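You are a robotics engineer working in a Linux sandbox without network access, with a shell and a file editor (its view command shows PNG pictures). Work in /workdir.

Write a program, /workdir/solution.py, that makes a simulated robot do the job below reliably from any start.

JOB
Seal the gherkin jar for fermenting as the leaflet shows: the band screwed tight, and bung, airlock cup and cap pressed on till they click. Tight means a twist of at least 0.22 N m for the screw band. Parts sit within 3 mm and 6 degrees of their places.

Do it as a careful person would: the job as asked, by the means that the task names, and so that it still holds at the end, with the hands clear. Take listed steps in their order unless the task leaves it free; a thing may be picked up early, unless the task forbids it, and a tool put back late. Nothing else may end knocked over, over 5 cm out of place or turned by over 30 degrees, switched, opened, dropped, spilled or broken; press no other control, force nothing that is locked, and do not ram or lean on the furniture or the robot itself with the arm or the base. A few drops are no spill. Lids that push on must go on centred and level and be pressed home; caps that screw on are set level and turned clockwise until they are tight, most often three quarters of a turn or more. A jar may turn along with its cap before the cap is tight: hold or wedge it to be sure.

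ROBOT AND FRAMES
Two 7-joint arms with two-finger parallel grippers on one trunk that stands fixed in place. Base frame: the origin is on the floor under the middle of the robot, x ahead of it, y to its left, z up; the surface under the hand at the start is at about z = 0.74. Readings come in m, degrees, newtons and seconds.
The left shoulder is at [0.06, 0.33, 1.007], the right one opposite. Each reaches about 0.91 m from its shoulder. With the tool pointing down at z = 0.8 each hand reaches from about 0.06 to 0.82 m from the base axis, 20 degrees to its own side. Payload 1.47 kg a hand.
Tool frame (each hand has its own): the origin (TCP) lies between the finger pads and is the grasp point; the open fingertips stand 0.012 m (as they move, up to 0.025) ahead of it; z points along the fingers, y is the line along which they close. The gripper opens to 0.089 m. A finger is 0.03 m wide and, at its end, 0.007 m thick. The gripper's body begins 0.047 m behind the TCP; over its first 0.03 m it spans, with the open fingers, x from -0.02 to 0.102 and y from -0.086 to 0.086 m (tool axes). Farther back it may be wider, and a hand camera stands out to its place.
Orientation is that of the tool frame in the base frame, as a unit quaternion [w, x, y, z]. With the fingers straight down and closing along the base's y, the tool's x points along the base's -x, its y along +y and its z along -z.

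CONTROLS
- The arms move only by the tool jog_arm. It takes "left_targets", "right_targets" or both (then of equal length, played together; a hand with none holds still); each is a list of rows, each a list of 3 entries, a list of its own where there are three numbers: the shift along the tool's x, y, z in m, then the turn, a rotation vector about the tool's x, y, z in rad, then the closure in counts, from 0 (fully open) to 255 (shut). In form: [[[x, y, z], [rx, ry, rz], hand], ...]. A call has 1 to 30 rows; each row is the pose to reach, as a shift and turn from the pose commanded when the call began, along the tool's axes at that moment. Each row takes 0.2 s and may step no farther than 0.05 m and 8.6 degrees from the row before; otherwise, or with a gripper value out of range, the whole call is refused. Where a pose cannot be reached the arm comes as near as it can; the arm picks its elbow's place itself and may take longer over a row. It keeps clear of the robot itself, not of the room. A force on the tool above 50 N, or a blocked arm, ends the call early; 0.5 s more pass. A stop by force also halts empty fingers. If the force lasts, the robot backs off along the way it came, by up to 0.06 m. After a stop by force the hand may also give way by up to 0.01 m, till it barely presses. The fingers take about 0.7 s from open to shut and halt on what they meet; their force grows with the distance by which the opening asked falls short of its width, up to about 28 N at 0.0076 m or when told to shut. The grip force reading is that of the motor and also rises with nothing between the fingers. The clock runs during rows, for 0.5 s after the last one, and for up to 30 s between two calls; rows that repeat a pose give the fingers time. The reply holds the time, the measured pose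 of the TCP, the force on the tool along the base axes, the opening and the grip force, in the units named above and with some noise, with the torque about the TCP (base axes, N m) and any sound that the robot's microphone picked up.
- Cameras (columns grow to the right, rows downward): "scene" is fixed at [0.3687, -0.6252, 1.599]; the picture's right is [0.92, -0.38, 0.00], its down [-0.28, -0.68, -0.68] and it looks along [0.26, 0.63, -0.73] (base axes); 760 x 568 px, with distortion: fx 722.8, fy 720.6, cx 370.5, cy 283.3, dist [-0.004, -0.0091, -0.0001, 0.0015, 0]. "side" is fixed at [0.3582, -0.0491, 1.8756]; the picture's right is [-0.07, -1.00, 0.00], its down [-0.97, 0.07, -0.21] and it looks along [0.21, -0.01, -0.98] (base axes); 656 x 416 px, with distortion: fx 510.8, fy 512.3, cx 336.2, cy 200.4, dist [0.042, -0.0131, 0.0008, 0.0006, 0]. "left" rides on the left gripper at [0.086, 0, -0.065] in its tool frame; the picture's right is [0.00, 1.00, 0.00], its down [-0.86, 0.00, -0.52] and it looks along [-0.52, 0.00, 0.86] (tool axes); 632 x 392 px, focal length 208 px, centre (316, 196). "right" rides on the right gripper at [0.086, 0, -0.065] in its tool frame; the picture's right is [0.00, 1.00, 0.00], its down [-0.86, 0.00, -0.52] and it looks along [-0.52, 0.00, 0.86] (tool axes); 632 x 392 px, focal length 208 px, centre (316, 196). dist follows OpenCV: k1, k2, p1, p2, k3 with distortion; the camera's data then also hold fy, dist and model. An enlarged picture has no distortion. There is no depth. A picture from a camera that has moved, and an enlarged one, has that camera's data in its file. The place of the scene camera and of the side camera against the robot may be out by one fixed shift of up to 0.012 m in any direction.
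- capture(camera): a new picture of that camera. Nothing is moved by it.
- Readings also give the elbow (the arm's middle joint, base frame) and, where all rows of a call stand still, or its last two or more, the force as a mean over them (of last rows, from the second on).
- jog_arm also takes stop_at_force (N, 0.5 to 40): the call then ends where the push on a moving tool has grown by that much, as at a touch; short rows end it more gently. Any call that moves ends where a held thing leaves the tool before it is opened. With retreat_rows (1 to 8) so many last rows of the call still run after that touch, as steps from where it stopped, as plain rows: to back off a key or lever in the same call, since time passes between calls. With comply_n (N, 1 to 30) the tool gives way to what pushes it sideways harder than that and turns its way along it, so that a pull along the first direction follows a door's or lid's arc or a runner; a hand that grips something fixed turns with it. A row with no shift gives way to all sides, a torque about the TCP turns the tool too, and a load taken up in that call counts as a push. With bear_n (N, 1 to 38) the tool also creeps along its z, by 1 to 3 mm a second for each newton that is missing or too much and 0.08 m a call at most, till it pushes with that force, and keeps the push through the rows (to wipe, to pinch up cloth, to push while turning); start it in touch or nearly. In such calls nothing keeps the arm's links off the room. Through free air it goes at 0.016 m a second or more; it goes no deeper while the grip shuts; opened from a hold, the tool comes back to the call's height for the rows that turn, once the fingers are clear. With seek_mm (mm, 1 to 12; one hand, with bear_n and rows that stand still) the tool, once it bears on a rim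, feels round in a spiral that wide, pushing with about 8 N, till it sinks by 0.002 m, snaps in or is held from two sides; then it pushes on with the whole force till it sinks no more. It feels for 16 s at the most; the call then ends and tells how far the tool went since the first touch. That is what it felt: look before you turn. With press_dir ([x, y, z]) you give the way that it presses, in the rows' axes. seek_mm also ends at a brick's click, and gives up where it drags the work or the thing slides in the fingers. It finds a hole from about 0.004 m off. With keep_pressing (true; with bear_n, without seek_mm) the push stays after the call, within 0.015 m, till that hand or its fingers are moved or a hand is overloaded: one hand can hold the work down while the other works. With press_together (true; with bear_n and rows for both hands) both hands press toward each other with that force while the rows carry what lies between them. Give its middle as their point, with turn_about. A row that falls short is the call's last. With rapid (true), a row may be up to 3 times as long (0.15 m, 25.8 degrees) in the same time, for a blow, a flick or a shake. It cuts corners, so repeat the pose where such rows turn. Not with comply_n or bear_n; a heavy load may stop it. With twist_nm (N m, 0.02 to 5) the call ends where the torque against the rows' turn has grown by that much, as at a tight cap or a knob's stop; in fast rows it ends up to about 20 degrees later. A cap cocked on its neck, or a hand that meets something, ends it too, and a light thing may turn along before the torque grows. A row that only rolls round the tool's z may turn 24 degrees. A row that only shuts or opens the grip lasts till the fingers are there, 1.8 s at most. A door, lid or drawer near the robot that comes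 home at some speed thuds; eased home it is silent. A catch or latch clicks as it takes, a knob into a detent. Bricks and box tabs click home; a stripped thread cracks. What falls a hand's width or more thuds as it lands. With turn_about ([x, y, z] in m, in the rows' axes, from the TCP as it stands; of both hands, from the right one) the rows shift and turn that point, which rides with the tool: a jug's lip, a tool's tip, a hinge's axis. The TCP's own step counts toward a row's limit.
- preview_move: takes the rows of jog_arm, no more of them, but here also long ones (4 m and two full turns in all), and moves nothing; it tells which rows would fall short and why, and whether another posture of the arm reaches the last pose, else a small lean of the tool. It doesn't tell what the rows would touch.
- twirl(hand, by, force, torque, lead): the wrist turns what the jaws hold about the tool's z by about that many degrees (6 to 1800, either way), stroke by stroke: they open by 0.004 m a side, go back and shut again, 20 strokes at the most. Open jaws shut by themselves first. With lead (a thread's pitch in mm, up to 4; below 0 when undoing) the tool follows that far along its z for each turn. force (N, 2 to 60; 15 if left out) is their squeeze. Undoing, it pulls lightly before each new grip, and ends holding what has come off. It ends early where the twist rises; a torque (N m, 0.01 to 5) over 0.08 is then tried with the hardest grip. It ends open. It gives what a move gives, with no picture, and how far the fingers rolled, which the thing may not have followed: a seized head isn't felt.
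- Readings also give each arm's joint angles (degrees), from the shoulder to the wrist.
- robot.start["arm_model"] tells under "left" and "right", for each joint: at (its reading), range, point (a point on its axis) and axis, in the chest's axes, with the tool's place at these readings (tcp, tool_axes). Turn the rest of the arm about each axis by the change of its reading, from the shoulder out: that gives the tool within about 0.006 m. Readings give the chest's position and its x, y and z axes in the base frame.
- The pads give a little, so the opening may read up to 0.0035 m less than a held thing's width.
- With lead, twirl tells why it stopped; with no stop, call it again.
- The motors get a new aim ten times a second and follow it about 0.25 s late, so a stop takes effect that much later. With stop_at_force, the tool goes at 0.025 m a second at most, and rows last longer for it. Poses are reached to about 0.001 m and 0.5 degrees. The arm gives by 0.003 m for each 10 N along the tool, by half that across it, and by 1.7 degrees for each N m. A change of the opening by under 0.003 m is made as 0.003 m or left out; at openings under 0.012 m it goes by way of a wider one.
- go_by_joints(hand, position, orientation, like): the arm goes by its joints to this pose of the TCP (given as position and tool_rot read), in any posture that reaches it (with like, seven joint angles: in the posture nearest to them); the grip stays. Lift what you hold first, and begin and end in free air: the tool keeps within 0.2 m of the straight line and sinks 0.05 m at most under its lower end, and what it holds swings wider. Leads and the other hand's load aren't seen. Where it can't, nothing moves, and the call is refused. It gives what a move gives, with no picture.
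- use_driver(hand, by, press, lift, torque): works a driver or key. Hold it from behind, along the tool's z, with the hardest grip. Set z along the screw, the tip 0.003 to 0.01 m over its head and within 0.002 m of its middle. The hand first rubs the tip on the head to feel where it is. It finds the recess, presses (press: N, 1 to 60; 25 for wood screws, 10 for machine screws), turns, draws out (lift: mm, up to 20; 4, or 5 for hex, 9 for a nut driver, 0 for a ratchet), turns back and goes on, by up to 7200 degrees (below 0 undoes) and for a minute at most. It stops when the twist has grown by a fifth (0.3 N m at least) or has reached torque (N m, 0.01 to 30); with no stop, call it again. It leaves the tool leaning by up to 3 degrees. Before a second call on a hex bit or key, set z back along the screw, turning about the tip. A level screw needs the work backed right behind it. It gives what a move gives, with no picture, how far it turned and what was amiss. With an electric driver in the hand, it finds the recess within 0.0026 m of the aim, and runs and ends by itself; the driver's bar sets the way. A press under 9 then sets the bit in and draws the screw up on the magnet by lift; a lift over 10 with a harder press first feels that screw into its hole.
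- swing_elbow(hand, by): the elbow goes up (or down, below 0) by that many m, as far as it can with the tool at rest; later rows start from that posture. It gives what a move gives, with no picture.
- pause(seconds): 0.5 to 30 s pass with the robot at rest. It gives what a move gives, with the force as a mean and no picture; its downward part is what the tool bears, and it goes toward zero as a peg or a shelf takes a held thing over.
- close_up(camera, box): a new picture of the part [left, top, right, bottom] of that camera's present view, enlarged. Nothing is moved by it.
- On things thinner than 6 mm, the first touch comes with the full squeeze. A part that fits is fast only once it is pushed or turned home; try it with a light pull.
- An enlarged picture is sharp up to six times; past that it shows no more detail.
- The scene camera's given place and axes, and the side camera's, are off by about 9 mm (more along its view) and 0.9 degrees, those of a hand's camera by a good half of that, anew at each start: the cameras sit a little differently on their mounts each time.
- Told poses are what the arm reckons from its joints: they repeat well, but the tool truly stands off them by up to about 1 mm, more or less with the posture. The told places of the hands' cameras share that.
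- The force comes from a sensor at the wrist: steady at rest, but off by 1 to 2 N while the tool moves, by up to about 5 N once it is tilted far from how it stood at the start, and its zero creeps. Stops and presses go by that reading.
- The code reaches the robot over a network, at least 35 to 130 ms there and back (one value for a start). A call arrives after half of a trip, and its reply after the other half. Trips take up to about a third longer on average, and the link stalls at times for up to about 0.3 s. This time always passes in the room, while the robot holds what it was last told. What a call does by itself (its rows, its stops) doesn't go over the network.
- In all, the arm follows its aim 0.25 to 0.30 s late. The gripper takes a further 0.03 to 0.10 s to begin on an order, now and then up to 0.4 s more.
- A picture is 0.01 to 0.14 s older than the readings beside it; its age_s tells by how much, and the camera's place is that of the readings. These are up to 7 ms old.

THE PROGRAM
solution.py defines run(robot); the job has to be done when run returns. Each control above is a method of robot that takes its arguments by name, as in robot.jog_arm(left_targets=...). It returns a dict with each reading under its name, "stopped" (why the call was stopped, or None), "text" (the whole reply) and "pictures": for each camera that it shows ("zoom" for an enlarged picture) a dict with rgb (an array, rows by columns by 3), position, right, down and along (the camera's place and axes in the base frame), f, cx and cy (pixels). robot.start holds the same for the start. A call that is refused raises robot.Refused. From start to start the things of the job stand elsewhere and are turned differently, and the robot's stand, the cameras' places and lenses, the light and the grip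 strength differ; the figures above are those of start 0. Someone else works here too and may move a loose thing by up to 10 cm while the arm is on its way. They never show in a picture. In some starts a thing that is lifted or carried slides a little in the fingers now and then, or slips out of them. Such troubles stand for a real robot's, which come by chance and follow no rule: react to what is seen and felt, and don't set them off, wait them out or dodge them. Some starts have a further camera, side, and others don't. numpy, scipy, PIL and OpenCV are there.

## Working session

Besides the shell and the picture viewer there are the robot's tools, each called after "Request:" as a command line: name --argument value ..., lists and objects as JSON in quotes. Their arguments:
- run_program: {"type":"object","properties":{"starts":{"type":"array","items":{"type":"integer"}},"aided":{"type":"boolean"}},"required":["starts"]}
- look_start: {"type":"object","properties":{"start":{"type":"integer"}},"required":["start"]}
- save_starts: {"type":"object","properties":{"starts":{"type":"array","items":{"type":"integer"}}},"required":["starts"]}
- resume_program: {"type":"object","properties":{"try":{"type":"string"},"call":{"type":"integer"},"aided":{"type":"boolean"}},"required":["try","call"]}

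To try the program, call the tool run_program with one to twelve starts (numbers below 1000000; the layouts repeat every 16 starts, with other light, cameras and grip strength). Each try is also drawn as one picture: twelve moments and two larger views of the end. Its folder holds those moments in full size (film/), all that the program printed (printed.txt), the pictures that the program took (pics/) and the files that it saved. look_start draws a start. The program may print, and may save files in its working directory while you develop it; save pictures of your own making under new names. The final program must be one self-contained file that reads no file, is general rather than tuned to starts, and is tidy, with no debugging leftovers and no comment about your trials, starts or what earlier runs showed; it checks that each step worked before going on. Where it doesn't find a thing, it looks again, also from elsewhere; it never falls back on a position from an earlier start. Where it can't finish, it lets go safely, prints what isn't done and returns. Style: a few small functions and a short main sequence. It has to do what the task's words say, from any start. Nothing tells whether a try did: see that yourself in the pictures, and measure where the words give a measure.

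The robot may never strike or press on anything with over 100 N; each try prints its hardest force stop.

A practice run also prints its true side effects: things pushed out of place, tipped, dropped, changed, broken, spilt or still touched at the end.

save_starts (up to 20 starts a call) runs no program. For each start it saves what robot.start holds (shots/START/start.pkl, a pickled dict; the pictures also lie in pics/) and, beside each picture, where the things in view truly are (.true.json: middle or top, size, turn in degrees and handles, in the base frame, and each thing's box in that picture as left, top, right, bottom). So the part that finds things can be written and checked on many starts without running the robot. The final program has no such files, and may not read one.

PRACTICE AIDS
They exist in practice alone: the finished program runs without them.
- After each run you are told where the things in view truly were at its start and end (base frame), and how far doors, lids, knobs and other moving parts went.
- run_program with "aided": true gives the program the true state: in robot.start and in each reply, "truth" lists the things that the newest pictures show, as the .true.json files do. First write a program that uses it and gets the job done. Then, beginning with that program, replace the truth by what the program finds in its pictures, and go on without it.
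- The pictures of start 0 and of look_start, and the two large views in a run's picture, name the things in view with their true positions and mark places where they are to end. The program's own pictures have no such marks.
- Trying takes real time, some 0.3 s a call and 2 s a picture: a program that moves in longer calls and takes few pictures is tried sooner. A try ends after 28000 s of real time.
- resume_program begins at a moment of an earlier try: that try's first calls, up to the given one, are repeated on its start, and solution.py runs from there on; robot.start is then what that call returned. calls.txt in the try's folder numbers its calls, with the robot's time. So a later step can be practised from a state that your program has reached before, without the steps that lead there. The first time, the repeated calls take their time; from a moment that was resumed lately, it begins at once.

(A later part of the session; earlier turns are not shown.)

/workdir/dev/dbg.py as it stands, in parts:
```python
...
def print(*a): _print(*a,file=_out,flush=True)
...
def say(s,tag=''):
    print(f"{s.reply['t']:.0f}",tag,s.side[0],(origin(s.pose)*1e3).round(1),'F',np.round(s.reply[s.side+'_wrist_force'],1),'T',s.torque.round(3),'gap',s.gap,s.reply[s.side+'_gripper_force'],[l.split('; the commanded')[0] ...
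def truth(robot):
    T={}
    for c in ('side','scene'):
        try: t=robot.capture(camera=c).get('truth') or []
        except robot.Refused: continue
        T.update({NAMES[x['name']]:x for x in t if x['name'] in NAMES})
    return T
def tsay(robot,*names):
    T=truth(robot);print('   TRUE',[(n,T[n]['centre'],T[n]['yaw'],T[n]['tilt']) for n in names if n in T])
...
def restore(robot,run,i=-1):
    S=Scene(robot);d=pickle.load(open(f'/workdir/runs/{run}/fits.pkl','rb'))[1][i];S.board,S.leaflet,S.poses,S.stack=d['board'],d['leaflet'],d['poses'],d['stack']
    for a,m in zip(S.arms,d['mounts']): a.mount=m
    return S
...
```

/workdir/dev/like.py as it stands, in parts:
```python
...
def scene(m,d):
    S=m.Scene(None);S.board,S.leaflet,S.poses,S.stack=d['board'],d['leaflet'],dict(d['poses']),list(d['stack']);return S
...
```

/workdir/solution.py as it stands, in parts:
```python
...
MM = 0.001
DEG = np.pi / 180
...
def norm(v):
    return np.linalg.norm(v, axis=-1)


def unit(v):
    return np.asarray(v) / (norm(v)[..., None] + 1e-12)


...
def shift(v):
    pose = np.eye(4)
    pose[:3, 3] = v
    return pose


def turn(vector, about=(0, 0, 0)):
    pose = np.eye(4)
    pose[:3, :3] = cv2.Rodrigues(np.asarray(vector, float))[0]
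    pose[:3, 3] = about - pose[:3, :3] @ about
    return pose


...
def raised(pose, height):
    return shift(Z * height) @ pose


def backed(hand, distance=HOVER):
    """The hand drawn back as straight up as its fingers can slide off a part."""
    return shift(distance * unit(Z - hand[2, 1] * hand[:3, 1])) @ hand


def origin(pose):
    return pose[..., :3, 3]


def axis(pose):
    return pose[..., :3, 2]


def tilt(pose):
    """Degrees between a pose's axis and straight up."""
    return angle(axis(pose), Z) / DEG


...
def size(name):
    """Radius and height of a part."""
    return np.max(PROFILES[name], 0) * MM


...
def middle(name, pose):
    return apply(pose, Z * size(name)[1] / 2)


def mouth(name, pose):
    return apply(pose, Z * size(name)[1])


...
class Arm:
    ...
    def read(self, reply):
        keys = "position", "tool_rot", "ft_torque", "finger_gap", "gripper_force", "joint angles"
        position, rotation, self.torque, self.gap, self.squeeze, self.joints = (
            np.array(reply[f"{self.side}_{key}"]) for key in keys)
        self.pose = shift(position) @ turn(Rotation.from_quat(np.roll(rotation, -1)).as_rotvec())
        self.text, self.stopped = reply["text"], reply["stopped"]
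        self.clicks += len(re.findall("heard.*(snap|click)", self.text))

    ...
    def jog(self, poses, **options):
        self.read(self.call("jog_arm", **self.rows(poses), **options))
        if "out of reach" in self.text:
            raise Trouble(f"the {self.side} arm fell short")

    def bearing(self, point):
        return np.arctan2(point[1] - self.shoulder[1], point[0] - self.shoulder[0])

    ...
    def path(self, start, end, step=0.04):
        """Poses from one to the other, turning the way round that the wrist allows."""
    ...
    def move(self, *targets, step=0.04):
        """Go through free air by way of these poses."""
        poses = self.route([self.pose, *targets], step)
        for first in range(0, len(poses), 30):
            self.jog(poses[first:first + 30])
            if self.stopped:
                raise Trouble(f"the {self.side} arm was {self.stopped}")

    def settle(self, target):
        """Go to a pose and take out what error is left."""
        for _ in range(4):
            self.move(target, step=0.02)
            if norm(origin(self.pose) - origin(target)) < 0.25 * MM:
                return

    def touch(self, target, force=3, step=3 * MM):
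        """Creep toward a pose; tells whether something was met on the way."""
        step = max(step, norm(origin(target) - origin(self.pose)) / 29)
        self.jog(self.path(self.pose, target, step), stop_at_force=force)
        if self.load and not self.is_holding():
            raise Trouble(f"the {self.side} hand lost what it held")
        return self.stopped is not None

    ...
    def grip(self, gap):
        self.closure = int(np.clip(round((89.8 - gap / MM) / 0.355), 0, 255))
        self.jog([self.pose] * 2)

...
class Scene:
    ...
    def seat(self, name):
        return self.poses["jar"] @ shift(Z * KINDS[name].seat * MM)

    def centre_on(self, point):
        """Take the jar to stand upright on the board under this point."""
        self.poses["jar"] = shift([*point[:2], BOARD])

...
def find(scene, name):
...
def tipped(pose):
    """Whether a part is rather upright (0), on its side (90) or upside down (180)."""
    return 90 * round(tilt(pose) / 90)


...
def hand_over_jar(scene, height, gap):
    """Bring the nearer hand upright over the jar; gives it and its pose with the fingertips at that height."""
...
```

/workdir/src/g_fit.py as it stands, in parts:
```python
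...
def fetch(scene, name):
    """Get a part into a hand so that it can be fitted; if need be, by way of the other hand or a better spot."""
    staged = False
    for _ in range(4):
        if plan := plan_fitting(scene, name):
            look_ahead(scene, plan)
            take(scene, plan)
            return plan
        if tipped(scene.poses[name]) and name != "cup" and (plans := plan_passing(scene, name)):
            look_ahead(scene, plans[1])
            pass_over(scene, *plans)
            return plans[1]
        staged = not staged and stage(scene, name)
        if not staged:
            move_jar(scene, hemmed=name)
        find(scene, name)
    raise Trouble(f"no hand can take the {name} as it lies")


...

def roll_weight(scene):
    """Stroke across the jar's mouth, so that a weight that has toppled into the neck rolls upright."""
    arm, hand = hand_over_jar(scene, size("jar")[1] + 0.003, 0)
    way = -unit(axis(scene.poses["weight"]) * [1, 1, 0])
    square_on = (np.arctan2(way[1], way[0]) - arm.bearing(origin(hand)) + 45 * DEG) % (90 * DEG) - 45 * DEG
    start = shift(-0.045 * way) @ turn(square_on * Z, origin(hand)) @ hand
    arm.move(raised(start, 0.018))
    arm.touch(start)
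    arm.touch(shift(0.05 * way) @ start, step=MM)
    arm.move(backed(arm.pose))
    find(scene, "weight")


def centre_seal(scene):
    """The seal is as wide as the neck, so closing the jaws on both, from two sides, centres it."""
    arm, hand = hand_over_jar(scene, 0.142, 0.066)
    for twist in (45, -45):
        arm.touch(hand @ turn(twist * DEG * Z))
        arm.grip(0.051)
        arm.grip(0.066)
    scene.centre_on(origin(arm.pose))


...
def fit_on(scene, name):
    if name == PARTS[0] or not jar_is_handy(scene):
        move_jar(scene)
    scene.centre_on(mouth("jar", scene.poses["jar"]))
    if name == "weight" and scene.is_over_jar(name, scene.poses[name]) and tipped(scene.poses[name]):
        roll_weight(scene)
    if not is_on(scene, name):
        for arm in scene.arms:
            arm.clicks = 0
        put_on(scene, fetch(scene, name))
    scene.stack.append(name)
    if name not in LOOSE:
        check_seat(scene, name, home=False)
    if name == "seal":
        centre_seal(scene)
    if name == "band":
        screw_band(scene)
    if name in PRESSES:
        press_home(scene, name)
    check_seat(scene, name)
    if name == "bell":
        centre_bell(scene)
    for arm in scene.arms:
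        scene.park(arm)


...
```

```bash
cd /workdir && grep -n " 511\.\| 510\.\| 512\.\| 513\." runs/080_start5017/calls.txt; cat > dev/m2.py <<'E'
def variant(S,lean,dip,mode):
    robot=S.arms[0].robot
    arm, hand = hand_over_jar(S, size("jar")[1] + 0.003, 0)
    way = -unit(axis(S.poses["weight"]) * [1, 1, 0])
    sq = (np.arctan2(way[1], way[0]) - arm.bearing(origin(hand)) + 45 * DEG) % (90 * DEG) - 45 * DEG
    start = shift(-0.04 * way) @ turn(sq * Z, origin(hand)) @ hand
    print('way',way,'tool',way@start[:3,:3],'weight',middle('weight',S.poses['weight'])-origin(S.poses['jar']),tilt(S.poses['weight']))
    arm.move(raised(start, 0.018))
    arm.settle(raised(start,-dip))
    arm.touch(shift(0.05 * way) @ arm.pose, force=1.5, step=MM)
    say(arm,'met');tsay(robot,'weight','jar')
    p=arm.pose
    if mode=='arc':
        for a in range(40,121,10):
            d=0.02*((np.cos(30*DEG)-np.cos(a*DEG))*way+(np.sin(min(a,90)*DEG)-np.sin(30*DEG))*1.2*Z)
            arm.jog(arm.path(arm.pose,shift(d)@p,MM));say(arm,f'a{a}');tsay(robot,'weight','jar')
    else:
        arm.jog([raised(p,k*0.5*MM) for k in range(1,21)],bear_n=2,press_dir=(way@p[:3,:3]).tolist());say(arm,'bear');tsay(robot,'weight','jar')
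    arm.move(backed(arm.pose))
    tsay(robot,'weight','jar')
    find(S,'jar');S.centre_on(mouth("jar", S.poses["jar"]));find(S,'weight')
    return tilt(S.poses['weight'])<30
def run(robot):
    S=restore(robot,'080_start5017',0);S.centre_on(mouth("jar", S.poses["jar"]))
    for v in ((0,0.002,'arc'),(0,0.002,'bear'),(0,0,'arc'),(0,0,'bear')):
        print('####',v)
        if variant(S,*v): break
E
cat src/*.py dev/m2.py dev/dbg.py > solution.py
```

```text
281:281 511.6 s jog_arm
282:282 511.6 s close_up
```

Request:
resume_program --try "080_start5017" --call 282 --aided true

```text
start 5017: the program ran to its end; ended at 660 s after 158 calls; force stops 0; side effects: none; picture: runs/081_start5017/film.png
truly, at the start (base frame, m): gherkin jar middle [0.682, -0.017, 0.829], turned 167.0 degrees; pickle weight middle [0.513, 0.271, 0.759], turned -65.0 degrees; rubber jar seal middle [0.492, 0.171, 0.745], turned -108.0 degrees; holed jar lid middle [0.801, -0.032, 0.757], turned -117.0 degrees; airlock bell middle [0.736, -0.304, 0.777], turned -107.0 degrees; screw band middle [0.794, 0.212, 0.76], turned 16.0 degrees; rubber bung middle [0.534, -0.372, 0.75], turned -29.0 degrees; airlock cup middle [0.669, 0.154, 0.771], turned -38.0 degrees; airlock cap middle [0.499, -0.254, 0.747], turned -28.0 degrees; pickling board middle [0.657, -0.027, 0.755], turned -90.0 degrees
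truly, at the end (base frame, m): gherkin jar middle [0.61, -0.011, 0.829], turned 167.0 degrees; pickle weight middle [0.61, -0.012, 0.89], turned -46.0 degrees; rubber jar seal middle [0.492, 0.171, 0.745], turned -108.0 degrees; holed jar lid middle [0.802, -0.032, 0.757], turned -117.0 degrees; airlock bell middle [0.736, -0.304, 0.777], turned -107.0 degrees; screw band middle [0.794, 0.212, 0.76], turned 15.0 degrees; rubber bung middle [0.534, -0.372, 0.75], turned -29.0 degrees; airlock cup middle [0.671, 0.152, 0.771], turned -41.0 degrees; airlock cap middle [0.499, -0.254, 0.747], turned -28.0 degrees; pickling board middle [0.657, -0.027, 0.755], turned -90.0 degrees
```

```bash
cd /workdir && grep -v "inspect" runs/081_start5017/out.txt | cut -c1-200 | head -70
```

```text
#### (0, 0.002, 'arc')
way [ 0.3813 -0.9245  0.    ] tool [0. 1. 0.] weight [-0.0004  0.0018  0.1369] 134.30517295117576
530 touch<variant left 0.5 r [604.5   2.9 930.3] F [0.1 0.9 0.3] T [-0.04  0.03  0.01] gap 0.0 22.6 ['stopped in row 17 (right hand): touch']
530 met r [604.5   2.9 930.3] F [0.1 0.9 0.3] T [-0.04  0.03  0.01] gap 0.0 22.6 ['stopped in row 17 (right hand): touch']
   TRUE [('weight', [0.61, -0.012, 0.89], -47.0, 134), ('jar', [0.61, -0.011, 0.829], 167.0, 0)]
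532 a40 r [604.9   1.1 933.1] F [ 0.1  0.2 -0.3] T [-0.02  0.03  0.  ] gap 0.0 22.8 []
   TRUE [('weight', [0.61, -0.012, 0.89], -47.0, 135), ('jar', [0.61, -0.011, 0.829], 167.0, 0)]
534 a50 r [606.3  -1.2 937.2] F [0.1 0.4 0.1] T [-0.05  0.04  0.  ] gap 0.0 22.6 []
   TRUE [('weight', [0.61, -0.012, 0.89], -47.0, 135), ('jar', [0.61, -0.011, 0.829], 167.0, 0)]
536 a60 r [607.4  -4.2 938.6] F [ 0.1  0.3 -0.2] T [-0.04  0.03  0.  ] gap 0.0 22.6 []
   TRUE [('weight', [0.61, -0.012, 0.89], -47.0, 135), ('jar', [0.61, -0.011, 0.829], 167.0, 0)]
537 a70 r [608.7  -7.  941.4] F [-0.2  0.5 -0.1] T [-0.06 -0.02  0.  ] gap 0.0 22.5 []
   TRUE [('weight', [0.61, -0.012, 0.89], -47.0, 135), ('jar', [0.61, -0.011, 0.829], 167.0, 0)]
539 a80 r [609.5  -9.8 941.4] F [-0.2  0.2 -0.2] T [-0.01 -0.01  0.01] gap 0.0 22.3 []
   TRUE [('weight', [0.61, -0.012, 0.89], -47.0, 135), ('jar', [0.61, -0.011, 0.829], 167.0, 0)]
540 a90 r [610.9 -12.8 942.6] F [ 0.   0.5 -0.3] T [-0.07  0.01  0.01] gap 0.0 23.1 []
   TRUE [('weight', [0.61, -0.012, 0.89], -47.0, 135), ('jar', [0.61, -0.011, 0.829], 167.0, 0)]
542 a100 r [612.3 -15.9 942.8] F [-0.4  0.5  0.1] T [-0.06 -0.03  0.01] gap 0.0 22.6 []
   TRUE [('weight', [0.61, -0.012, 0.89], -47.0, 135), ('jar', [0.61, -0.011, 0.829], 167.0, 0)]
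544 a110 r [614.  -20.4 941.4] F [-0.2  0.5 -0.1] T [-0.06 -0.01  0.01] gap 0.0 22.5 []
   TRUE [('weight', [0.61, -0.012, 0.89], -47.0, 135), ('jar', [0.61, -0.011, 0.829], 167.0, 0)]
545 a120 r [615.5 -22.1 942.9] F [-0.1  0.3  0. ] T [-0.04 -0.01  0.01] gap 0.0 22.7 []
   TRUE [('weight', [0.61, -0.012, 0.89], -47.0, 135), ('jar', [0.61, -0.011, 0.829], 167.0, 0)]
   TRUE [('weight', [0.61, -0.012, 0.89], -47.0, 135), ('jar', [0.61, -0.011, 0.829], 167.0, 0)]
  #0 sightings jar [610.3 -10.7 829.7] d [0.3 0.2 0.7] tilt 0.2 da 0.2 sh 0.58 0.7s
  #2 sightings weight [611.  -10.7 889.3] d [ 1.4 -1.7 -1.7] tilt 134.6 da 0.5 sh 0.85 0.7s
#### (0, 0.002, 'bear')
way [ 0.3902 -0.9207  0.    ] tool [-0.  1.  0.] weight [0.0008 0.0002 0.1353] 134.5632242633517
574 touch<variant left 0.8 r [603.9   2.5 930.6] F [-0.1  0.6  0. ] T [-0.04  0.04  0.01] gap 0.0 23.0 ['stopped in row 17 (right hand): touch']
574 met r [603.9   2.5 930.6] F [-0.1  0.6  0. ] T [-0.04  0.04  0.01] gap 0.0 23.0 ['stopped in row 17 (right hand): touch']
   TRUE [('weight', [0.61, -0.012, 0.89], -47.0, 135), ('jar', [0.61, -0.011, 0.829], 167.0, 0)]
579 variant<run left -1.0 r [608.7  -7.2 939.6] F [ 0.   0.3 -0.1] T [-0.04  0.01  0.  ] gap 0.0 22.7 []
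579 bear r [608.7  -7.2 939.6] F [ 0.   0.3 -0.1] T [-0.04  0.01  0.  ] gap 0.0 22.7 []
   TRUE [('weight', [0.61, -0.012, 0.89], -47.0, 135), ('jar', [0.61, -0.011, 0.829], 167.0, 0)]
   TRUE [('weight', [0.61, -0.012, 0.89], -47.0, 135), ('jar', [0.61, -0.011, 0.829], 167.0, 0)]
  #4 sightings jar [610.1 -10.4 830.1] d [-0.   0.5  1.1] tilt 0.2 da 0.2 sh 0.60 0.6s
  #6 sightings weight [611.  -11.2 889.9] d [ 0.1 -0.5  0.6] tilt 134.5 da 0.0 sh 0.83 0.7s
#### (0, 0, 'arc')
way [ 0.3902 -0.9207  0.    ] tool [0. 1. 0.] weight [ 0.0012 -0.0005  0.1359] 134.5476213354785
603 touch<variant left 0.9 r [605.    0.5 932.6] F [-0.4  1.8  1.2] T [-0.04  0.02  0.01] gap 0.0 22.9 ['stopped in row 19 (right hand): touch']
603 met r [605.    0.5 932.6] F [-0.4  1.8  1.2] T [-0.04  0.02  0.01] gap 0.0 22.9 ['stopped in row 19 (right hand): touch']
   TRUE [('weight', [0.61, -0.012, 0.89], -46.0, 134), ('jar', [0.61, -0.011, 0.829], 167.0, 0)]
605 a40 r [606.1  -1.1 934.5] F [-0.3  0.5 -0.1] T [-0.03  0.02  0.  ] gap 0.0 22.9 []
   TRUE [('weight', [0.61, -0.012, 0.891], -45.0, 132), ('jar', [0.61, -0.011, 0.829], 167.0, 0)]
607 a50 r [606.4  -3.3 939.6] F [ 0.   0.5 -0.3] T [-0.06  0.02  0.  ] gap 0.0 22.4 []
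   TRUE [('weight', [0.61, -0.012, 0.89], -46.0, 135), ('jar', [0.61, -0.011, 0.829], 167.0, 0)]
609 a60 r [608.4  -6.7 941.6] F [-0.1  0.7 -0.2] T [-0.09  0.    0.  ] gap 0.0 22.9 []
   TRUE [('weight', [0.61, -0.012, 0.89], -46.0, 135), ('jar', [0.61, -0.011, 0.829], 167.0, 0)]
610 a70 r [609.   -9.4 942.8] F [ 0.   0.3 -0.1] T [-0.03  0.    0.01] gap 0.0 22.6 []
   TRUE [('weight', [0.61, -0.012, 0.89], -46.0, 135), ('jar', [0.61, -0.011, 0.829], 167.0, 0)]
612 a80 r [610.1 -12.3 943.6] F [ 0.1  0.5 -0.3] T [-0.05  0.04  0.  ] gap 0.0 22.8 []
   TRUE [('weight', [0.61, -0.012, 0.89], -46.0, 135), ('jar', [0.61, -0.011, 0.829], 167.0, 0)]
614 a90 r [612.2 -15.6 945.2] F [-0.2  0.4 -0.3] T [-0.04 -0.01  0.  ] gap 0.0 22.9 []
   TRUE [('weight', [0.61, -0.012, 0.89], -46.0, 135), ('jar', [0.61, -0.011, 0.829], 167.0, 0)]
616 a100 r [612.9 -17.8 944.6] F [-0.1  0.4 -0.3] T [-0.04  0.    0.  ] gap 0.0 22.6 []
   TRUE [('weight', [0.61, -0.012, 0.89], -46.0, 135), ('jar', [0.61, -0.011, 0.829], 167.0, 0)]
617 a110 r [614.2 -22.5 944.5] F [ 0.   0.3 -0.2] T [-0.03  0.01 -0.01] gap 0.0 22.2 []
   TRUE [('weight', [0.61, -0.012, 0.89], -46.0, 135), ('jar', [0.61, -0.011, 0.829], 167.0, 0)]
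619 a120 r [615.3 -24.1 944.4] F [ 0.   0.6 -0.3] T [-0.07  0.02  0.  ] gap 0.0 22.9 []
   TRUE [('weight', [0.61, -0.012, 0.89], -46.0, 135), ('jar', [0.61, -0.011, 0.829], 167.0, 0)]
   TRUE [('weight', [0.61, -0.012, 0.89], -46.0, 135), ('jar', [0.61, -0.011, 0.829], 167.0, 0)]
  #8 sightings jar [610.4 -10.3 830.7] d [0.5 0.3 1.7] tilt 0.3 da 0.3 sh 0.58 0.5s
  #10 sightings weight [610.8 -11.4 890.3] d [-0.3 -0.3  0.4] tilt 134.5 da 0.4 sh 0.84 0.6s
#### (0, 0, 'bear')
way [ 0.4003 -0.9164  0.    ] tool [0. 1. 0.] weight [ 0.0006 -0.0007  0.1363] 134.51545219597622
646 touch<variant left 0.9 r [605.    0.9 932.2] F [-0.4  0.9  0.3] T [-0.05  0.02  0.  ] gap 0.0 22.7 ['stopped in row 19 (right hand): touch']
646 met r [605.    0.9 932.2] F [-0.4  0.9  0.3] T [-0.05  0.02  0.  ] gap 0.0 22.7 ['stopped in row 19 (right hand): touch']
   TRUE [('weight', [0.61, -0.012, 0.89], -46.0, 134), ('jar', [0.61, -0.011, 0.829], 167.0, 0)]
650 variant<run left -0.5 r [609.4  -9.5 941.7] F [-0.1  0.5 -0.6] T [-0.07  0.    0.  ] gap 0.0 22.4 []
650 bear r [609.4  -9.5 941.7] F [-0.1  0.5 -0.6] T [-0.07  0.    0.  ] gap 0.0 22.4 []
```

```bash
cd /workdir && cat > dev/m2.py <<'E'
def ts(arm,tag):
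    T=truth(arm.robot);print(tag,(origin(arm.pose)*1e3).round(1),np.round(arm.reply[arm.side+'_wrist_force'],1),bool(arm.stopped),[(T[n]['centre'],T[n]['tilt']) for n in('weight','jar') if n in T]);return T['weight']['tilt']
def variant(S,dip,slope):
    robot=S.arms[0].robot
    arm, hand = hand_over_jar(S, size("jar")[1] + 0.003, 0)
    way = -unit(axis(S.poses["weight"]) * [1, 1, 0])
    sq = (np.arctan2(way[1], way[0]) - arm.bearing(origin(hand)) + 45 * DEG) % (90 * DEG) - 45 * DEG
    start = shift(-0.04 * way) @ turn(sq * Z, origin(hand)) @ hand
    arm.move(raised(start, 0.018))
    arm.settle(raised(start,-dip))
    arm.touch(shift(0.05 * way) @ arm.pose, force=1.5, step=MM)
    ts(arm,'met')
    p=arm.pose
    for k in range(1,9):
        d=0.003*k*(way+np.tan(slope*DEG)*Z)
        arm.jog(arm.path(arm.pose,shift(d)@p,0.5*MM));r=ts(arm,f'k{k}')
        if norm(np.array(arm.reply[arm.side+'_wrist_force']))>6 or r<20: break
    arm.move(backed(arm.pose))
    if ts(arm,'end')<30: return True
    find(S,'jar');S.centre_on(mouth("jar", S.poses["jar"]));find(S,'weight')
def run(robot):
    S=restore(robot,'080_start5017',0);S.centre_on(mouth("jar", S.poses["jar"]))
    for v in ((0.002,35),(0.002,25),(0,25),(0.002,15),(0,15)):
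        print('####',v)
        if variant(S,*v): break
E
cat src/*.py dev/m2.py dev/dbg.py > solution.py
```

```text
(no output)
```

Request:
resume_program --try "080_start5017" --call 282 --aided true

```text
start 5017: the program ran to its end; ended at 860 s after 236 calls; force stops 0; side effects: none; picture: runs/082_start5017/film.png
truly, at the start (base frame, m): gherkin jar middle [0.682, -0.017, 0.829], turned 167.0 degrees; pickle weight middle [0.513, 0.271, 0.759], turned -65.0 degrees; rubber jar seal middle [0.492, 0.171, 0.745], turned -108.0 degrees; holed jar lid middle [0.801, -0.032, 0.757], turned -117.0 degrees; airlock bell middle [0.736, -0.304, 0.777], turned -107.0 degrees; screw band middle [0.794, 0.212, 0.76], turned 16.0 degrees; rubber bung middle [0.534, -0.372, 0.75], turned -29.0 degrees; airlock cup middle [0.669, 0.154, 0.771], turned -38.0 degrees; airlock cap middle [0.499, -0.254, 0.747], turned -28.0 degrees; pickling board middle [0.657, -0.027, 0.755], turned -90.0 degrees
truly, at the end (base frame, m): gherkin jar middle [0.61, -0.011, 0.829], turned 167.0 degrees; pickle weight middle [0.608, -0.01, 0.889], turned 100.0 degrees; rubber jar seal middle [0.492, 0.171, 0.745], turned -108.0 degrees; holed jar lid middle [0.802, -0.032, 0.757], turned -117.0 degrees; airlock bell middle [0.736, -0.304, 0.777], turned -107.0 degrees; screw band middle [0.794, 0.212, 0.76], turned 15.0 degrees; rubber bung middle [0.534, -0.372, 0.75], turned -29.0 degrees; airlock cup middle [0.671, 0.152, 0.771], turned -41.0 degrees; airlock cap middle [0.499, -0.254, 0.747], turned -28.0 degrees; pickling board middle [0.657, -0.027, 0.755], turned -90.0 degrees
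```

```bash
cd /workdir && grep -v "inspect\|sightings\|touch<" runs/082_start5017/out.txt | cut -c1-200 | head -70
```

```text
#### (0.002, 35)
met [604.5   2.1 930.8] [-0.6  0.7  0.2] True [([0.61, -0.012, 0.89], 135), ([0.61, -0.011, 0.829], 0)]
k1 [605.1   0.4 933. ] [-0.6  2.8  1.9] False [([0.61, -0.012, 0.891], 130), ([0.61, -0.011, 0.829], 0)]
k2 [606.7  -3.1 936.5] [-1.   3.5  2.4] False [([0.61, -0.012, 0.894], 120), ([0.61, -0.011, 0.829], 0)]
k3 [607.9  -6.  938.3] [-1.   3.8  4.1] False [([0.61, -0.013, 0.895], 111), ([0.61, -0.011, 0.829], 0)]
k4 [609.   -8.7 939.5] [-2.6  2.4  5.2] False [([0.611, -0.013, 0.896], 103), ([0.61, -0.011, 0.829], 0)]
end [608.9 -10.4 981. ] [0.5 0.3 0. ] False [([0.61, -0.013, 0.897], 96), ([0.61, -0.011, 0.829], 0)]
  flipped weight 21 26 0.50
  flipped weight -6 3 0.42
#### (0.002, 25)
met [607.2  -3.8 931.1] [0.1 0.5 1.2] True [([0.61, -0.012, 0.898], 79), ([0.61, -0.011, 0.829], 0)]
k1 [607.1  -5.3 932.1] [-0.8  2.   1.3] False [([0.61, -0.013, 0.899], 75), ([0.61, -0.011, 0.829], 0)]
k2 [610.4 -10.5 932.8] [-0.2  0.2  0. ] False [([0.61, -0.013, 0.899], 70), ([0.61, -0.011, 0.829], 0)]
k3 [610.8 -11.8 935.9] [-0.3  0.4 -0.2] False [([0.61, -0.013, 0.899], 70), ([0.61, -0.011, 0.829], 0)]
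k4 [611.2 -15.6 936.4] [-0.1  0.3 -0.3] False [([0.61, -0.012, 0.899], 58), ([0.61, -0.011, 0.829], 0)]
k5 [612.3 -17.4 938.9] [ 0.   0.2 -0.2] False [([0.61, -0.012, 0.898], 46), ([0.61, -0.011, 0.829], 0)]
k6 [613.9 -20.8 938.9] [-0.1  0.5 -0.3] False [([0.61, -0.012, 0.898], 46), ([0.61, -0.011, 0.829], 0)]
k7 [615.1 -22.8 940.4] [-0.1  0.5 -0.1] False [([0.61, -0.012, 0.898], 46), ([0.61, -0.011, 0.829], 0)]
k8 [616.9 -26.  942.9] [-0.1  0.5 -0.5] False [([0.61, -0.012, 0.898], 46), ([0.61, -0.011, 0.829], 0)]
end [615.9 -25.9 988.1] [-0.4  0.8 -0.4] False [([0.61, -0.012, 0.898], 46), ([0.61, -0.011, 0.829], 0)]
#### (0, 25)
met [606.1  -0.7 931.3] [ 0.2  0.4 -0.2] True [([0.61, -0.012, 0.898], 43), ([0.61, -0.011, 0.829], 0)]
k1 [606.9  -3.3 932.5] [ 0.1  0.4 -0.5] False [([0.608, -0.01, 0.889], 0), ([0.61, -0.011, 0.829], 0)]
end [607.   -2.9 977.1] [-0.1  0.2 -0.5] False [([0.608, -0.01, 0.889], 0), ([0.61, -0.011, 0.829], 0)]
```

```bash
cd /workdir && python - <<'E'
import re
p='src/g_fit.py';s=open(p).read()
a=s.index('def roll_weight');b=s.index('def centre_seal')
s=s[:a]+'''def roll_weight(scene):
    """Stroke up and over a weight that has toppled into the jar's neck, so that it rolls upright."""
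    arm, hand = hand_over_jar(scene, size("jar")[1] + 1.5 * MM, 0)
    way = -unit(axis(scene.poses["weight"]) * [1, 1, 0])
    broadside = (np.arctan2(way[1], way[0]) - arm.bearing(origin(hand))) % np.pi - np.pi / 2
    start = shift(-0.032 * way) @ turn(broadside * Z, origin(hand)) @ hand
    for slope in (0.7, 0.45, 0.3):
        arm.settle(raised(start, 0.025))
        arm.touch(start)
        if arm.touch(shift(0.04 * way) @ arm.pose, force=1.5, step=MM):
            arm.touch(shift(0.02 * (way + slope * Z)) @ arm.pose, force=7, step=MM)
        arm.move(raised(arm.pose, 0.025))
    find(scene, "weight")


'''+s[b:]
s=s.replace('and tipped(scene.poses[name]):\n        roll','and tilt(scene.poses[name]) > 30:\n        roll')
open(p,'w').write(s)
E
cat > dev/m3.py <<'E'
SPIN=0
def run(robot):
    S=restore(robot,'080_start5017',0);S.centre_on(mouth("jar", S.poses["jar"]))
    if SPIN:
        arm,hand=hand_over_jar(S,0.135,0.075)
        arm.move(arm.pose@turn(-SPIN/2*DEG*Z));arm.touch(hand@turn(-SPIN/2*DEG*Z));arm.grip(0.04);arm.move(raised(arm.pose,0.008));arm.move(arm.pose@turn(SPIN/2*DEG*Z),arm.pose@turn(SPIN*DEG*Z));arm.move(raised(arm.pose,-0.006),step=.002);arm.grip(0.075);arm.move(backed(arm.pose))
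        S.poses['weight']=turn(-SPIN*DEG*Z,origin(S.poses['jar']))@S.poses['weight']
        find(S,'jar');find(S,'weight');tsay(robot,'weight','jar')
    t=Arm.touch
    def tt(s,*a,**k):
        r=t(s,*a,**k);tsay(robot,'weight','jar');return r
    Arm.touch=tt
    fit_on(S,'weight')
E
cat src/*.py dev/m3.py dev/dbg.py > solution.py
```

```text
(no output)
```

Request:
resume_program --try "080_start5017" --call 282 --aided true

```text
start 5017: the program ran to its end; ended at 667 s after 105 calls; force stops 0; side effects: none; picture: runs/083_start5017/film.png
truly, at the start (base frame, m): gherkin jar middle [0.682, -0.017, 0.829], turned 167.0 degrees; pickle weight middle [0.513, 0.271, 0.759], turned -65.0 degrees; rubber jar seal middle [0.492, 0.171, 0.745], turned -108.0 degrees; holed jar lid middle [0.801, -0.032, 0.757], turned -117.0 degrees; airlock bell middle [0.736, -0.304, 0.777], turned -107.0 degrees; screw band middle [0.794, 0.212, 0.76], turned 16.0 degrees; rubber bung middle [0.534, -0.372, 0.75], turned -29.0 degrees; airlock cup middle [0.669, 0.154, 0.771], turned -38.0 degrees; airlock cap middle [0.499, -0.254, 0.747], turned -28.0 degrees; pickling board middle [0.657, -0.027, 0.755], turned -90.0 degrees
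truly, at the end (base frame, m): gherkin jar middle [0.611, -0.013, 0.829], turned 166.0 degrees; pickle weight middle [0.608, -0.013, 0.889], turned 99.0 degrees; rubber jar seal middle [0.492, 0.171, 0.745], turned -108.0 degrees; holed jar lid middle [0.802, -0.032, 0.757], turned -117.0 degrees; airlock bell middle [0.736, -0.304, 0.777], turned -107.0 degrees; screw band middle [0.794, 0.212, 0.76], turned 15.0 degrees; rubber bung middle [0.534, -0.372, 0.75], turned -29.0 degrees; airlock cup middle [0.671, 0.152, 0.771], turned -41.0 degrees; airlock cap middle [0.499, -0.254, 0.747], turned -28.0 degrees
```

```bash
cd /workdir && grep -v "inspect\|PLAN\|PASS" runs/083_start5017/out.txt | cut -c1-160 | head -50
```

```text
== weight state 0 t 513.8
   TRUE [('weight', [0.609, -0.01, 0.89], -47.0, 135), ('jar', [0.61, -0.011, 0.829], 167.0, 0)]
532 touch<tt left 0.8 r [604.9   2.7 930.6] F [-0.3  1.3  0.5] T [-0.01 -0.04  0.01] gap 0.0 22.9 ['stopped in row 15 (right hand): touch']
   TRUE [('weight', [0.61, -0.012, 0.89], -47.0, 135), ('jar', [0.61, -0.011, 0.829], 167.0, 0)]
   TRUE [('weight', [0.611, -0.013, 0.897], 6.0, 94), ('jar', [0.61, -0.011, 0.829], 167.0, 0)]
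   TRUE [('weight', [0.611, -0.013, 0.897], 6.0, 94), ('jar', [0.61, -0.011, 0.829], 167.0, 0)]
550 touch<tt left 0.7 r [606.9  -2.8 930.7] F [0.2 0.6 1.4] T [-0.03  0.03  0.01] gap 0.0 22.4 ['stopped in row 20 (right hand): touch']
   TRUE [('weight', [0.61, -0.012, 0.898], 52.0, 81), ('jar', [0.61, -0.011, 0.829], 167.0, 0)]
   TRUE [('weight', [0.61, -0.012, 0.898], 93.0, 46), ('jar', [0.61, -0.011, 0.829], 167.0, 0)]
   TRUE [('weight', [0.61, -0.012, 0.898], 93.0, 46), ('jar', [0.61, -0.011, 0.829], 167.0, 0)]
567 touch<tt left 0.6 r [605.1  -0.2 930.9] F [-0.2  0.5  0.8] T [-0.04  0.01  0.  ] gap 0.0 22.8 ['stopped in row 18 (right hand): touch']
   TRUE [('weight', [0.61, -0.012, 0.898], 92.0, 45), ('jar', [0.61, -0.011, 0.829], 167.0, 0)]
   TRUE [('weight', [0.608, -0.013, 0.889], 99.0, 0), ('jar', [0.611, -0.013, 0.829], 166.0, 0)]
  #0 sightings weight [607.4 -11.9 885.1] d [-2.2 -2.9 -5.8] tilt 139.9 da 7.4 sh 0.52 0.8s
  #18 sight weight [608.2 -12.6 889.8] d [-1.7 -1.8  0.3] tilt 0.2 da 0.2 sh 0.92 0.9s
   TRUE [('weight', [0.608, -0.013, 0.889], 99.0, 0), ('jar', [0.611, -0.013, 0.829], 166.0, 0)]
```

```bash
cd /workdir && python - <<'E'
p='src/g_fit.py';s=open(p).read()
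s=s.replace('''        arm.move(raised(arm.pose, 0.025))
    find(scene, "weight")
''','''        arm.move(raised(arm.pose, 0.025))
    scene.poses["weight"] = scene.seat("weight")
''')
open(p,'w').write(s)
E
sed -i 's/^SPIN=.*/SPIN=100/' dev/m3.py; cat src/*.py dev/m3.py dev/dbg.py > solution.py
```

```text
(no output)
```

Request:
resume_program --try "080_start5017" --call 282 --aided true

```text
start 5017: the program ran to its end; ended at 616 s after 77 calls; force stops 0; side effects: none; picture: runs/084_start5017/film.png
truly, at the start (base frame, m): gherkin jar middle [0.682, -0.017, 0.829], turned 167.0 degrees; pickle weight middle [0.513, 0.271, 0.759], turned -65.0 degrees; rubber jar seal middle [0.492, 0.171, 0.745], turned -108.0 degrees; holed jar lid middle [0.801, -0.032, 0.757], turned -117.0 degrees; airlock bell middle [0.736, -0.304, 0.777], turned -107.0 degrees; screw band middle [0.794, 0.212, 0.76], turned 16.0 degrees; rubber bung middle [0.534, -0.372, 0.75], turned -29.0 degrees; airlock cup middle [0.669, 0.154, 0.771], turned -38.0 degrees; airlock cap middle [0.499, -0.254, 0.747], turned -28.0 degrees; pickling board middle [0.657, -0.027, 0.755], turned -90.0 degrees
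truly, at the end (base frame, m): gherkin jar middle [0.611, -0.013, 0.829], turned 67.0 degrees; pickle weight middle [0.612, -0.013, 0.889], turned 0.0 degrees; rubber jar seal middle [0.492, 0.171, 0.745], turned -108.0 degrees; holed jar lid middle [0.802, -0.032, 0.757], turned -117.0 degrees; airlock bell middle [0.736, -0.304, 0.777], turned -107.0 degrees; screw band middle [0.794, 0.212, 0.76], turned 15.0 degrees; rubber bung middle [0.534, -0.372, 0.75], turned -29.0 degrees; airlock cup middle [0.671, 0.152, 0.771], turned -41.0 degrees; airlock cap middle [0.499, -0.254, 0.747], turned -28.0 degrees
```

```bash
cd /workdir && grep -v "inspect\|PLAN\|PASS" runs/084_start5017/out.txt | cut -c1-160 | head -50; sed -i 's/^SPIN=.*/SPIN=-105/' dev/m3.py; cat src/*.py dev/m3.py dev/dbg.py > solution.py
```

```text
528 grip r [609.6 -11.5 906.5] F [2.2 1.1 0. ] T [-0.04 -0.04  0.02] gap 0.0524 27.6 []
  #0 sightings jar [612.4 -12.  829.9] d [ 2.4 -1.1  0.9] tilt 0.3 da 0.3 sh 0.63 0.8s
  #2 sightings weight [612.7 -11.7 891.3] d [ 0.9 -0.9  0.4] tilt 133.5 da 0.8 sh 0.86 0.8s
   TRUE [('weight', [0.612, -0.012, 0.89], -147.0, 135), ('jar', [0.611, -0.013, 0.829], 67.0, 0)]
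== weight state 0 t 547.1
   TRUE [('weight', [0.612, -0.012, 0.89], -147.0, 135), ('jar', [0.611, -0.013, 0.829], 67.0, 0)]
566 touch<tt left 0.9 r [625.4  -8.9 930.6] F [0.5 0.7 0.3] T [-0.02  0.    0.  ] gap 0.0 14.4 ['stopped in row 15 (right hand): touch']
   TRUE [('weight', [0.61, -0.013, 0.89], -147.0, 135), ('jar', [0.611, -0.013, 0.829], 67.0, 0)]
   TRUE [('weight', [0.609, -0.013, 0.897], -87.0, 92), ('jar', [0.611, -0.013, 0.829], 67.0, 0)]
   TRUE [('weight', [0.609, -0.013, 0.897], -87.0, 92), ('jar', [0.611, -0.013, 0.829], 67.0, 0)]
583 touch<tt left 1.3 r [619.1 -10.4 930.9] F [0.3 0.4 0.5] T [-0.05  0.02  0.  ] gap 0.0 15.1 ['stopped in row 20 (right hand): touch']
   TRUE [('weight', [0.61, -0.013, 0.898], -47.0, 81), ('jar', [0.611, -0.013, 0.829], 67.0, 0)]
   TRUE [('weight', [0.612, -0.013, 0.889], 0.0, 0), ('jar', [0.611, -0.013, 0.829], 67.0, 0)]
   TRUE [('weight', [0.612, -0.013, 0.889], 0.0, 0), ('jar', [0.611, -0.013, 0.829], 67.0, 0)]
   TRUE [('weight', [0.612, -0.013, 0.889], 0.0, 0), ('jar', [0.611, -0.013, 0.829], 67.0, 0)]
  #4 sight weight [612.7 -12.4 890.5] d [ 0.6 -0.2  1. ] tilt 0.4 da 0.4 sh 0.96 0.8s
   TRUE [('weight', [0.612, -0.013, 0.889], 0.0, 0), ('jar', [0.611, -0.013, 0.829], 67.0, 0)]
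```

Request:
resume_program --try "080_start5017" --call 282 --aided true

```text
start 5017: the program ran to its end; ended at 619 s after 84 calls; force stops 0; side effects: none; picture: runs/085_start5017/film.png
truly, at the start (base frame, m): gherkin jar middle [0.682, -0.017, 0.829], turned 167.0 degrees; pickle weight middle [0.513, 0.271, 0.759], turned -65.0 degrees; rubber jar seal middle [0.492, 0.171, 0.745], turned -108.0 degrees; holed jar lid middle [0.801, -0.032, 0.757], turned -117.0 degrees; airlock bell middle [0.736, -0.304, 0.777], turned -107.0 degrees; screw band middle [0.794, 0.212, 0.76], turned 16.0 degrees; rubber bung middle [0.534, -0.372, 0.75], turned -29.0 degrees; airlock cup middle [0.669, 0.154, 0.771], turned -38.0 degrees; airlock cap middle [0.499, -0.254, 0.747], turned -28.0 degrees; pickling board middle [0.657, -0.027, 0.755], turned -90.0 degrees
truly, at the end (base frame, m): gherkin jar middle [0.62, -0.004, 0.829], turned -88.0 degrees; pickle weight middle [0.615, -0.008, 0.89], turned 59.0 degrees; rubber jar seal middle [0.492, 0.171, 0.745], turned -108.0 degrees; holed jar lid middle [0.802, -0.032, 0.757], turned -117.0 degrees; airlock bell middle [0.736, -0.304, 0.777], turned -107.0 degrees; screw band middle [0.794, 0.212, 0.76], turned 15.0 degrees; rubber bung middle [0.534, -0.372, 0.75], turned -29.0 degrees; airlock cup middle [0.671, 0.152, 0.771], turned -41.0 degrees; airlock cap middle [0.499, -0.254, 0.747], turned -28.0 degrees; pickling board middle [0.657, -0.027, 0.755], turned -90.0 degrees
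^^^^^^^^^^^^
  File "solution.py", line 1560, in check_seat
    raise Trouble(f"the {name} isn't seated")
<run_path>.Trouble: the weight isn't seated
```

```bash
cd /workdir && grep -v "inspect\|PLAN\|PASS" runs/085_start5017/out.txt | cut -c1-160 | head -50
```

```text
529 grip r [610.  -11.  906.9] F [1.7 1.1 0. ] T [-0.24 -0.04  0.05] gap 0.0516 27.9 []
  #0 sightings jar [610.8  -9.7 828.9] d [ 0.8  1.1 -0.1] tilt 0.1 da 0.1 sh 0.59 0.9s
  #2 sightings weight [609.7 -10.7 890.2] d [ 1.4  1.  -0.7] tilt 134.8 da 0.7 sh 0.88 1.0s
   TRUE [('weight', [0.609, -0.011, 0.89], 58.0, 135), ('jar', [0.61, -0.01, 0.829], -88.0, 0)]
== weight state 0 t 547.3
   TRUE [('weight', [0.609, -0.011, 0.89], 58.0, 135), ('jar', [0.61, -0.01, 0.829], -88.0, 0)]
569 touch<tt left 0.6 r [598.3 -20.  930.5] F [0.4 0.6 0.1] T [-0.07  0.07  0.  ] gap 0.0 22.5 ['stopped in row 14 (right hand): touch']
   TRUE [('weight', [0.611, -0.01, 0.89], 57.0, 135), ('jar', [0.61, -0.01, 0.829], -88.0, 0)]
   TRUE [('weight', [0.609, -0.01, 0.89], 57.0, 136), ('jar', [0.61, -0.01, 0.829], -88.0, 0)]
   TRUE [('weight', [0.609, -0.01, 0.89], 57.0, 136), ('jar', [0.61, -0.01, 0.829], -88.0, 0)]
586 touch<tt left 0.4 r [597.3 -19.2 930. ] F [-0.1  0.6 -0.1] T [-0.08 -0.01  0.01] gap 0.0 23.0 ['stopped in row 14 (right hand): touch']
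   TRUE [('weight', [0.611, -0.01, 0.89], 58.0, 135), ('jar', [0.61, -0.01, 0.829], -88.0, 0)]
   TRUE [('weight', [0.616, -0.007, 0.896], 88.0, 103), ('jar', [0.614, -0.008, 0.829], -88.0, 0)]
   TRUE [('weight', [0.613, -0.009, 0.89], 63.0, 136), ('jar', [0.614, -0.008, 0.829], -88.0, 0)]
602 touch<tt left 0.0 r [601.4 -17.  930.8] F [-0.2  0.2 -0.1] T [-0.03  0.    0.  ] gap 0.0 22.6 ['stopped in row 17 (right hand): touch']
   TRUE [('weight', [0.614, -0.008, 0.89], 62.0, 135), ('jar', [0.614, -0.008, 0.829], -88.0, 0)]
   TRUE [('weight', [0.622, -0.003, 0.895], 80.0, 107), ('jar', [0.62, -0.004, 0.829], -88.0, 0)]
  #4 sight weight [616.9  -6.8 894.4] d [6.3 3.1 4.9] tilt 3.8 da 3.8 sh 0.52 1.1s
   TRUE [('weight', [0.615, -0.008, 0.89], 59.0, 136), ('jar', [0.62, -0.004, 0.829], -88.0, 0)]
Traceback (most recent call last):
  File "solution.py", line 1757, in run
    try: _run(robot)
         ~~~~^^^^^^^
  File "solution.py", line 1702, in run
    fit_on(S,'weight')
    ~~~~~~^^^^^^^^^^^^
  File "solution.py", line 1773, in fit_on
    try: _fo(S,n)
         ~~~^^^^^
  File "solution.py", line 1620, in fit_on
    check_seat(scene, name)
    ~~~~~~~~~~^^^^^^^^^^^^^
  File "solution.py", line 1560, in check_seat
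    raise Trouble(f"the {name} isn't seated")
<run_path>.Trouble: the weight isn't seated
```

```bash
cd /workdir && python - <<'E'
p='src/g_fit.py';s=open(p).read()
a=s.index('    for slope in (0.7');b=s.index('    scene.poses["weight"] = scene.seat')
s=s[:a]+'''    for _ in range(4):
        arm.settle(raised(start, 0.025))
        arm.touch(start)
        if not arm.touch(shift(0.04 * way) @ arm.pose, force=1.5, step=MM):
            break
        stroke = [shift(0.5 * MM * k * (way + Z)) @ arm.pose for k in [0] * 4 + list(range(26))]
        arm.jog(stroke, bear_n=4, press_dir=(unit(way - Z) @ arm.pose[:3, :3]).tolist())
        arm.move(raised(arm.pose, 0.025))
'''+s[b:]
open(p,'w').write(s)
E
cat src/*.py dev/m3.py dev/dbg.py > solution.py
```

```text
(no output)
```

Request:
resume_program --try "080_start5017" --call 282 --aided true

```text
start 5017: the program ran to its end; ended at 621 s after 78 calls; force stops 0; side effects: none; picture: runs/086_start5017/film.png
truly, at the start (base frame, m): gherkin jar middle [0.682, -0.017, 0.829], turned 167.0 degrees; pickle weight middle [0.513, 0.271, 0.759], turned -65.0 degrees; rubber jar seal middle [0.492, 0.171, 0.745], turned -108.0 degrees; holed jar lid middle [0.801, -0.032, 0.757], turned -117.0 degrees; airlock bell middle [0.736, -0.304, 0.777], turned -107.0 degrees; screw band middle [0.794, 0.212, 0.76], turned 16.0 degrees; rubber bung middle [0.534, -0.372, 0.75], turned -29.0 degrees; airlock cup middle [0.669, 0.154, 0.771], turned -38.0 degrees; airlock cap middle [0.499, -0.254, 0.747], turned -28.0 degrees; pickling board middle [0.657, -0.027, 0.755], turned -90.0 degrees
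truly, at the end (base frame, m): gherkin jar middle [0.61, -0.01, 0.829], turned -88.0 degrees; pickle weight middle [0.61, -0.007, 0.889], turned -160.0 degrees; rubber jar seal middle [0.492, 0.171, 0.745], turned -108.0 degrees; holed jar lid middle [0.802, -0.032, 0.757], turned -117.0 degrees; airlock bell middle [0.736, -0.304, 0.777], turned -107.0 degrees; screw band middle [0.794, 0.212, 0.76], turned 15.0 degrees; rubber bung middle [0.534, -0.372, 0.75], turned -29.0 degrees; airlock cup middle [0.671, 0.152, 0.771], turned -41.0 degrees; airlock cap middle [0.499, -0.254, 0.747], turned -28.0 degrees
```

```bash
cd /workdir && grep -v "inspect\|PLAN\|PASS" runs/086_start5017/out.txt | cut -c1-130 | head -32
```

```text
528 grip r [609.4 -10.9 905.8] F [ 0.8  2.2 -0.2] T [-0.12  0.01  0.01] gap 0.0516 27.4 []
  #0 sightings jar [611.   -9.6 829.4] d [1.  1.3 0.4] tilt 0.1 da 0.1 sh 0.60 0.6s
  #2 sightings weight [609.6 -11.  890.8] d [ 1.3  0.7 -0.2] tilt 134.6 da 0.4 sh 0.86 0.8s
   TRUE [('weight', [0.609, -0.011, 0.89], 58.0, 135), ('jar', [0.61, -0.01, 0.829], -88.0, 0)]
== weight state 0 t 546.4
   TRUE [('weight', [0.609, -0.011, 0.89], 58.0, 135), ('jar', [0.61, -0.01, 0.829], -88.0, 0)]
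567 touch<tt left 1.2 r [598.4 -18.4 930.9] F [-1.8 -0.7  1.5] T [-0.04  0.02  0.01] gap 0.0 22.3 ['stopped in row 15 (right hand)
   TRUE [('weight', [0.611, -0.01, 0.89], 58.0, 135), ('jar', [0.61, -0.01, 0.829], -88.0, 0)]
574 roll_weight<fit_on left -3.4 r [611.7  -9.3 940. ] F [-0.3  0.1  0.2] T [-0.01 -0.01  0.  ] gap 0.0 23.0 []
   TRUE [('weight', [0.612, -0.009, 0.897], 113.0, 94), ('jar', [0.61, -0.01, 0.829], -88.0, 0)]
586 touch<tt left 0.3 r [604.7 -14.8 931.5] F [-0.1  0.4  0.5] T [-0.04  0.01  0.  ] gap 0.0 22.7 ['stopped in row 20 (right hand)
   TRUE [('weight', [0.611, -0.009, 0.899], 167.0, 77), ('jar', [0.61, -0.01, 0.829], -88.0, 0)]
593 roll_weight<fit_on left -15.5 r [628.    1.9 928.5] F [-0.1  0.5  2.1] T [-0.1   0.03 -0.01] gap 0.0 22.1 []
   TRUE [('weight', [0.61, -0.007, 0.889], -160.0, 0), ('jar', [0.61, -0.01, 0.829], -88.0, 0)]
   TRUE [('weight', [0.61, -0.007, 0.889], -160.0, 0), ('jar', [0.61, -0.01, 0.829], -88.0, 0)]
  #4 sight weight [610.8  -7.1 890. ] d [-0.2  2.6  0.5] tilt 0.5 da 0.5 sh 0.95 0.8s
   TRUE [('weight', [0.61, -0.007, 0.889], -160.0, 0), ('jar', [0.61, -0.01, 0.829], -88.0, 0)]
```

```bash
cd /workdir && sed -i 's/^SPIN=.*/SPIN=150/' dev/m3.py; cat src/*.py dev/m3.py dev/dbg.py > solution.py
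```

```text
(no output)
```

Request:
resume_program --try "080_start5017" --call 282 --aided true

```text
start 5017: the program ran to its end; ended at 623 s after 78 calls; force stops 0; side effects: none; picture: runs/087_start5017/film.png
truly, at the start (base frame, m): gherkin jar middle [0.682, -0.017, 0.829], turned 167.0 degrees; pickle weight middle [0.513, 0.271, 0.759], turned -65.0 degrees; rubber jar seal middle [0.492, 0.171, 0.745], turned -108.0 degrees; holed jar lid middle [0.801, -0.032, 0.757], turned -117.0 degrees; airlock bell middle [0.736, -0.304, 0.777], turned -107.0 degrees; screw band middle [0.794, 0.212, 0.76], turned 16.0 degrees; rubber bung middle [0.534, -0.372, 0.75], turned -29.0 degrees; airlock cup middle [0.669, 0.154, 0.771], turned -38.0 degrees; airlock cap middle [0.499, -0.254, 0.747], turned -28.0 degrees; pickling board middle [0.657, -0.027, 0.755], turned -90.0 degrees
truly, at the end (base frame, m): gherkin jar middle [0.606, -0.007, 0.829], turned 16.0 degrees; pickle weight middle [0.608, -0.008, 0.889], turned -53.0 degrees; rubber jar seal middle [0.492, 0.171, 0.745], turned -108.0 degrees; holed jar lid middle [0.802, -0.032, 0.757], turned -117.0 degrees; airlock bell middle [0.736, -0.304, 0.777], turned -107.0 degrees; screw band middle [0.794, 0.212, 0.76], turned 15.0 degrees; rubber bung middle [0.534, -0.372, 0.75], turned -29.0 degrees; airlock cup middle [0.671, 0.152, 0.771], turned -41.0 degrees; airlock cap middle [0.499, -0.254, 0.747], turned -28.0 degrees
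```

```bash
cd /workdir && grep -v "inspect\|PLAN\|PASS" runs/087_start5017/out.txt | cut -c1-110 | head -32; cat src/*.py > solution.py
```

```text
529 grip r [610.2 -10.4 906.8] F [-2.1  0.2  0.9] T [-0.09 -0.2   0.01] gap 0.052 27.4 []
  #0 sightings jar [611.5 -10.2 829.3] d [1.6 0.7 0.3] tilt 0.2 da 0.2 sh 0.60 0.8s
  #2 sightings weight [612.8 -10.8 890.5] d [ 1.6  1.5 -0.4] tilt 134.2 da 0.7 sh 0.85 0.7s
   TRUE [('weight', [0.612, -0.011, 0.89], 162.0, 135), ('jar', [0.611, -0.01, 0.829], 16.0, 0)]
== weight state 0 t 549.1
   TRUE [('weight', [0.612, -0.011, 0.89], 162.0, 135), ('jar', [0.611, -0.01, 0.829], 16.0, 0)]
570 touch<tt left 0.5 r [622.6 -19.5 930.5] F [ 0.4 -0.4  0.4] T [-0.04  0.02  0.01] gap 0.0 15.5 ['stopped in
   TRUE [('weight', [0.61, -0.01, 0.89], 163.0, 135), ('jar', [0.611, -0.01, 0.829], 16.0, 0)]
576 roll_weight<fit_on left -2.9 r [609.5  -9.6 940.1] F [ 1.1 -0.2  2.4] T [-0.01  0.04 -0.01] gap 0.0 15.3 [
   TRUE [('weight', [0.609, -0.009, 0.897], -128.0, 90), ('jar', [0.611, -0.01, 0.829], 16.0, 0)]
588 touch<tt left 0.8 r [617.5 -15.9 930.1] F [0.2 0.1 0.9] T [-0.05  0.03  0.  ] gap 0.0 15.7 ['stopped in ro
   TRUE [('weight', [0.609, -0.009, 0.898], -107.0, 84), ('jar', [0.611, -0.01, 0.829], 16.0, 0)]
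595 roll_weight<fit_on left -10.5 r [600.4  -2.3 932.1] F [ 0.1  0.4 -0.1] T [-0.04  0.03  0.  ] gap 0.0 15.8 
   TRUE [('weight', [0.608, -0.008, 0.889], -53.0, 0), ('jar', [0.606, -0.007, 0.829], 16.0, 0)]
   TRUE [('weight', [0.608, -0.008, 0.889], -53.0, 0), ('jar', [0.606, -0.007, 0.829], 16.0, 0)]
  #4 sight weight [608.6  -8.1 889.6] d [-2.7  2.2  0.1] tilt 0.3 da 0.3 sh 0.95 0.7s
   TRUE [('weight', [0.608, -0.008, 0.889], -53.0, 0), ('jar', [0.606, -0.007, 0.829], 16.0, 0)]
```

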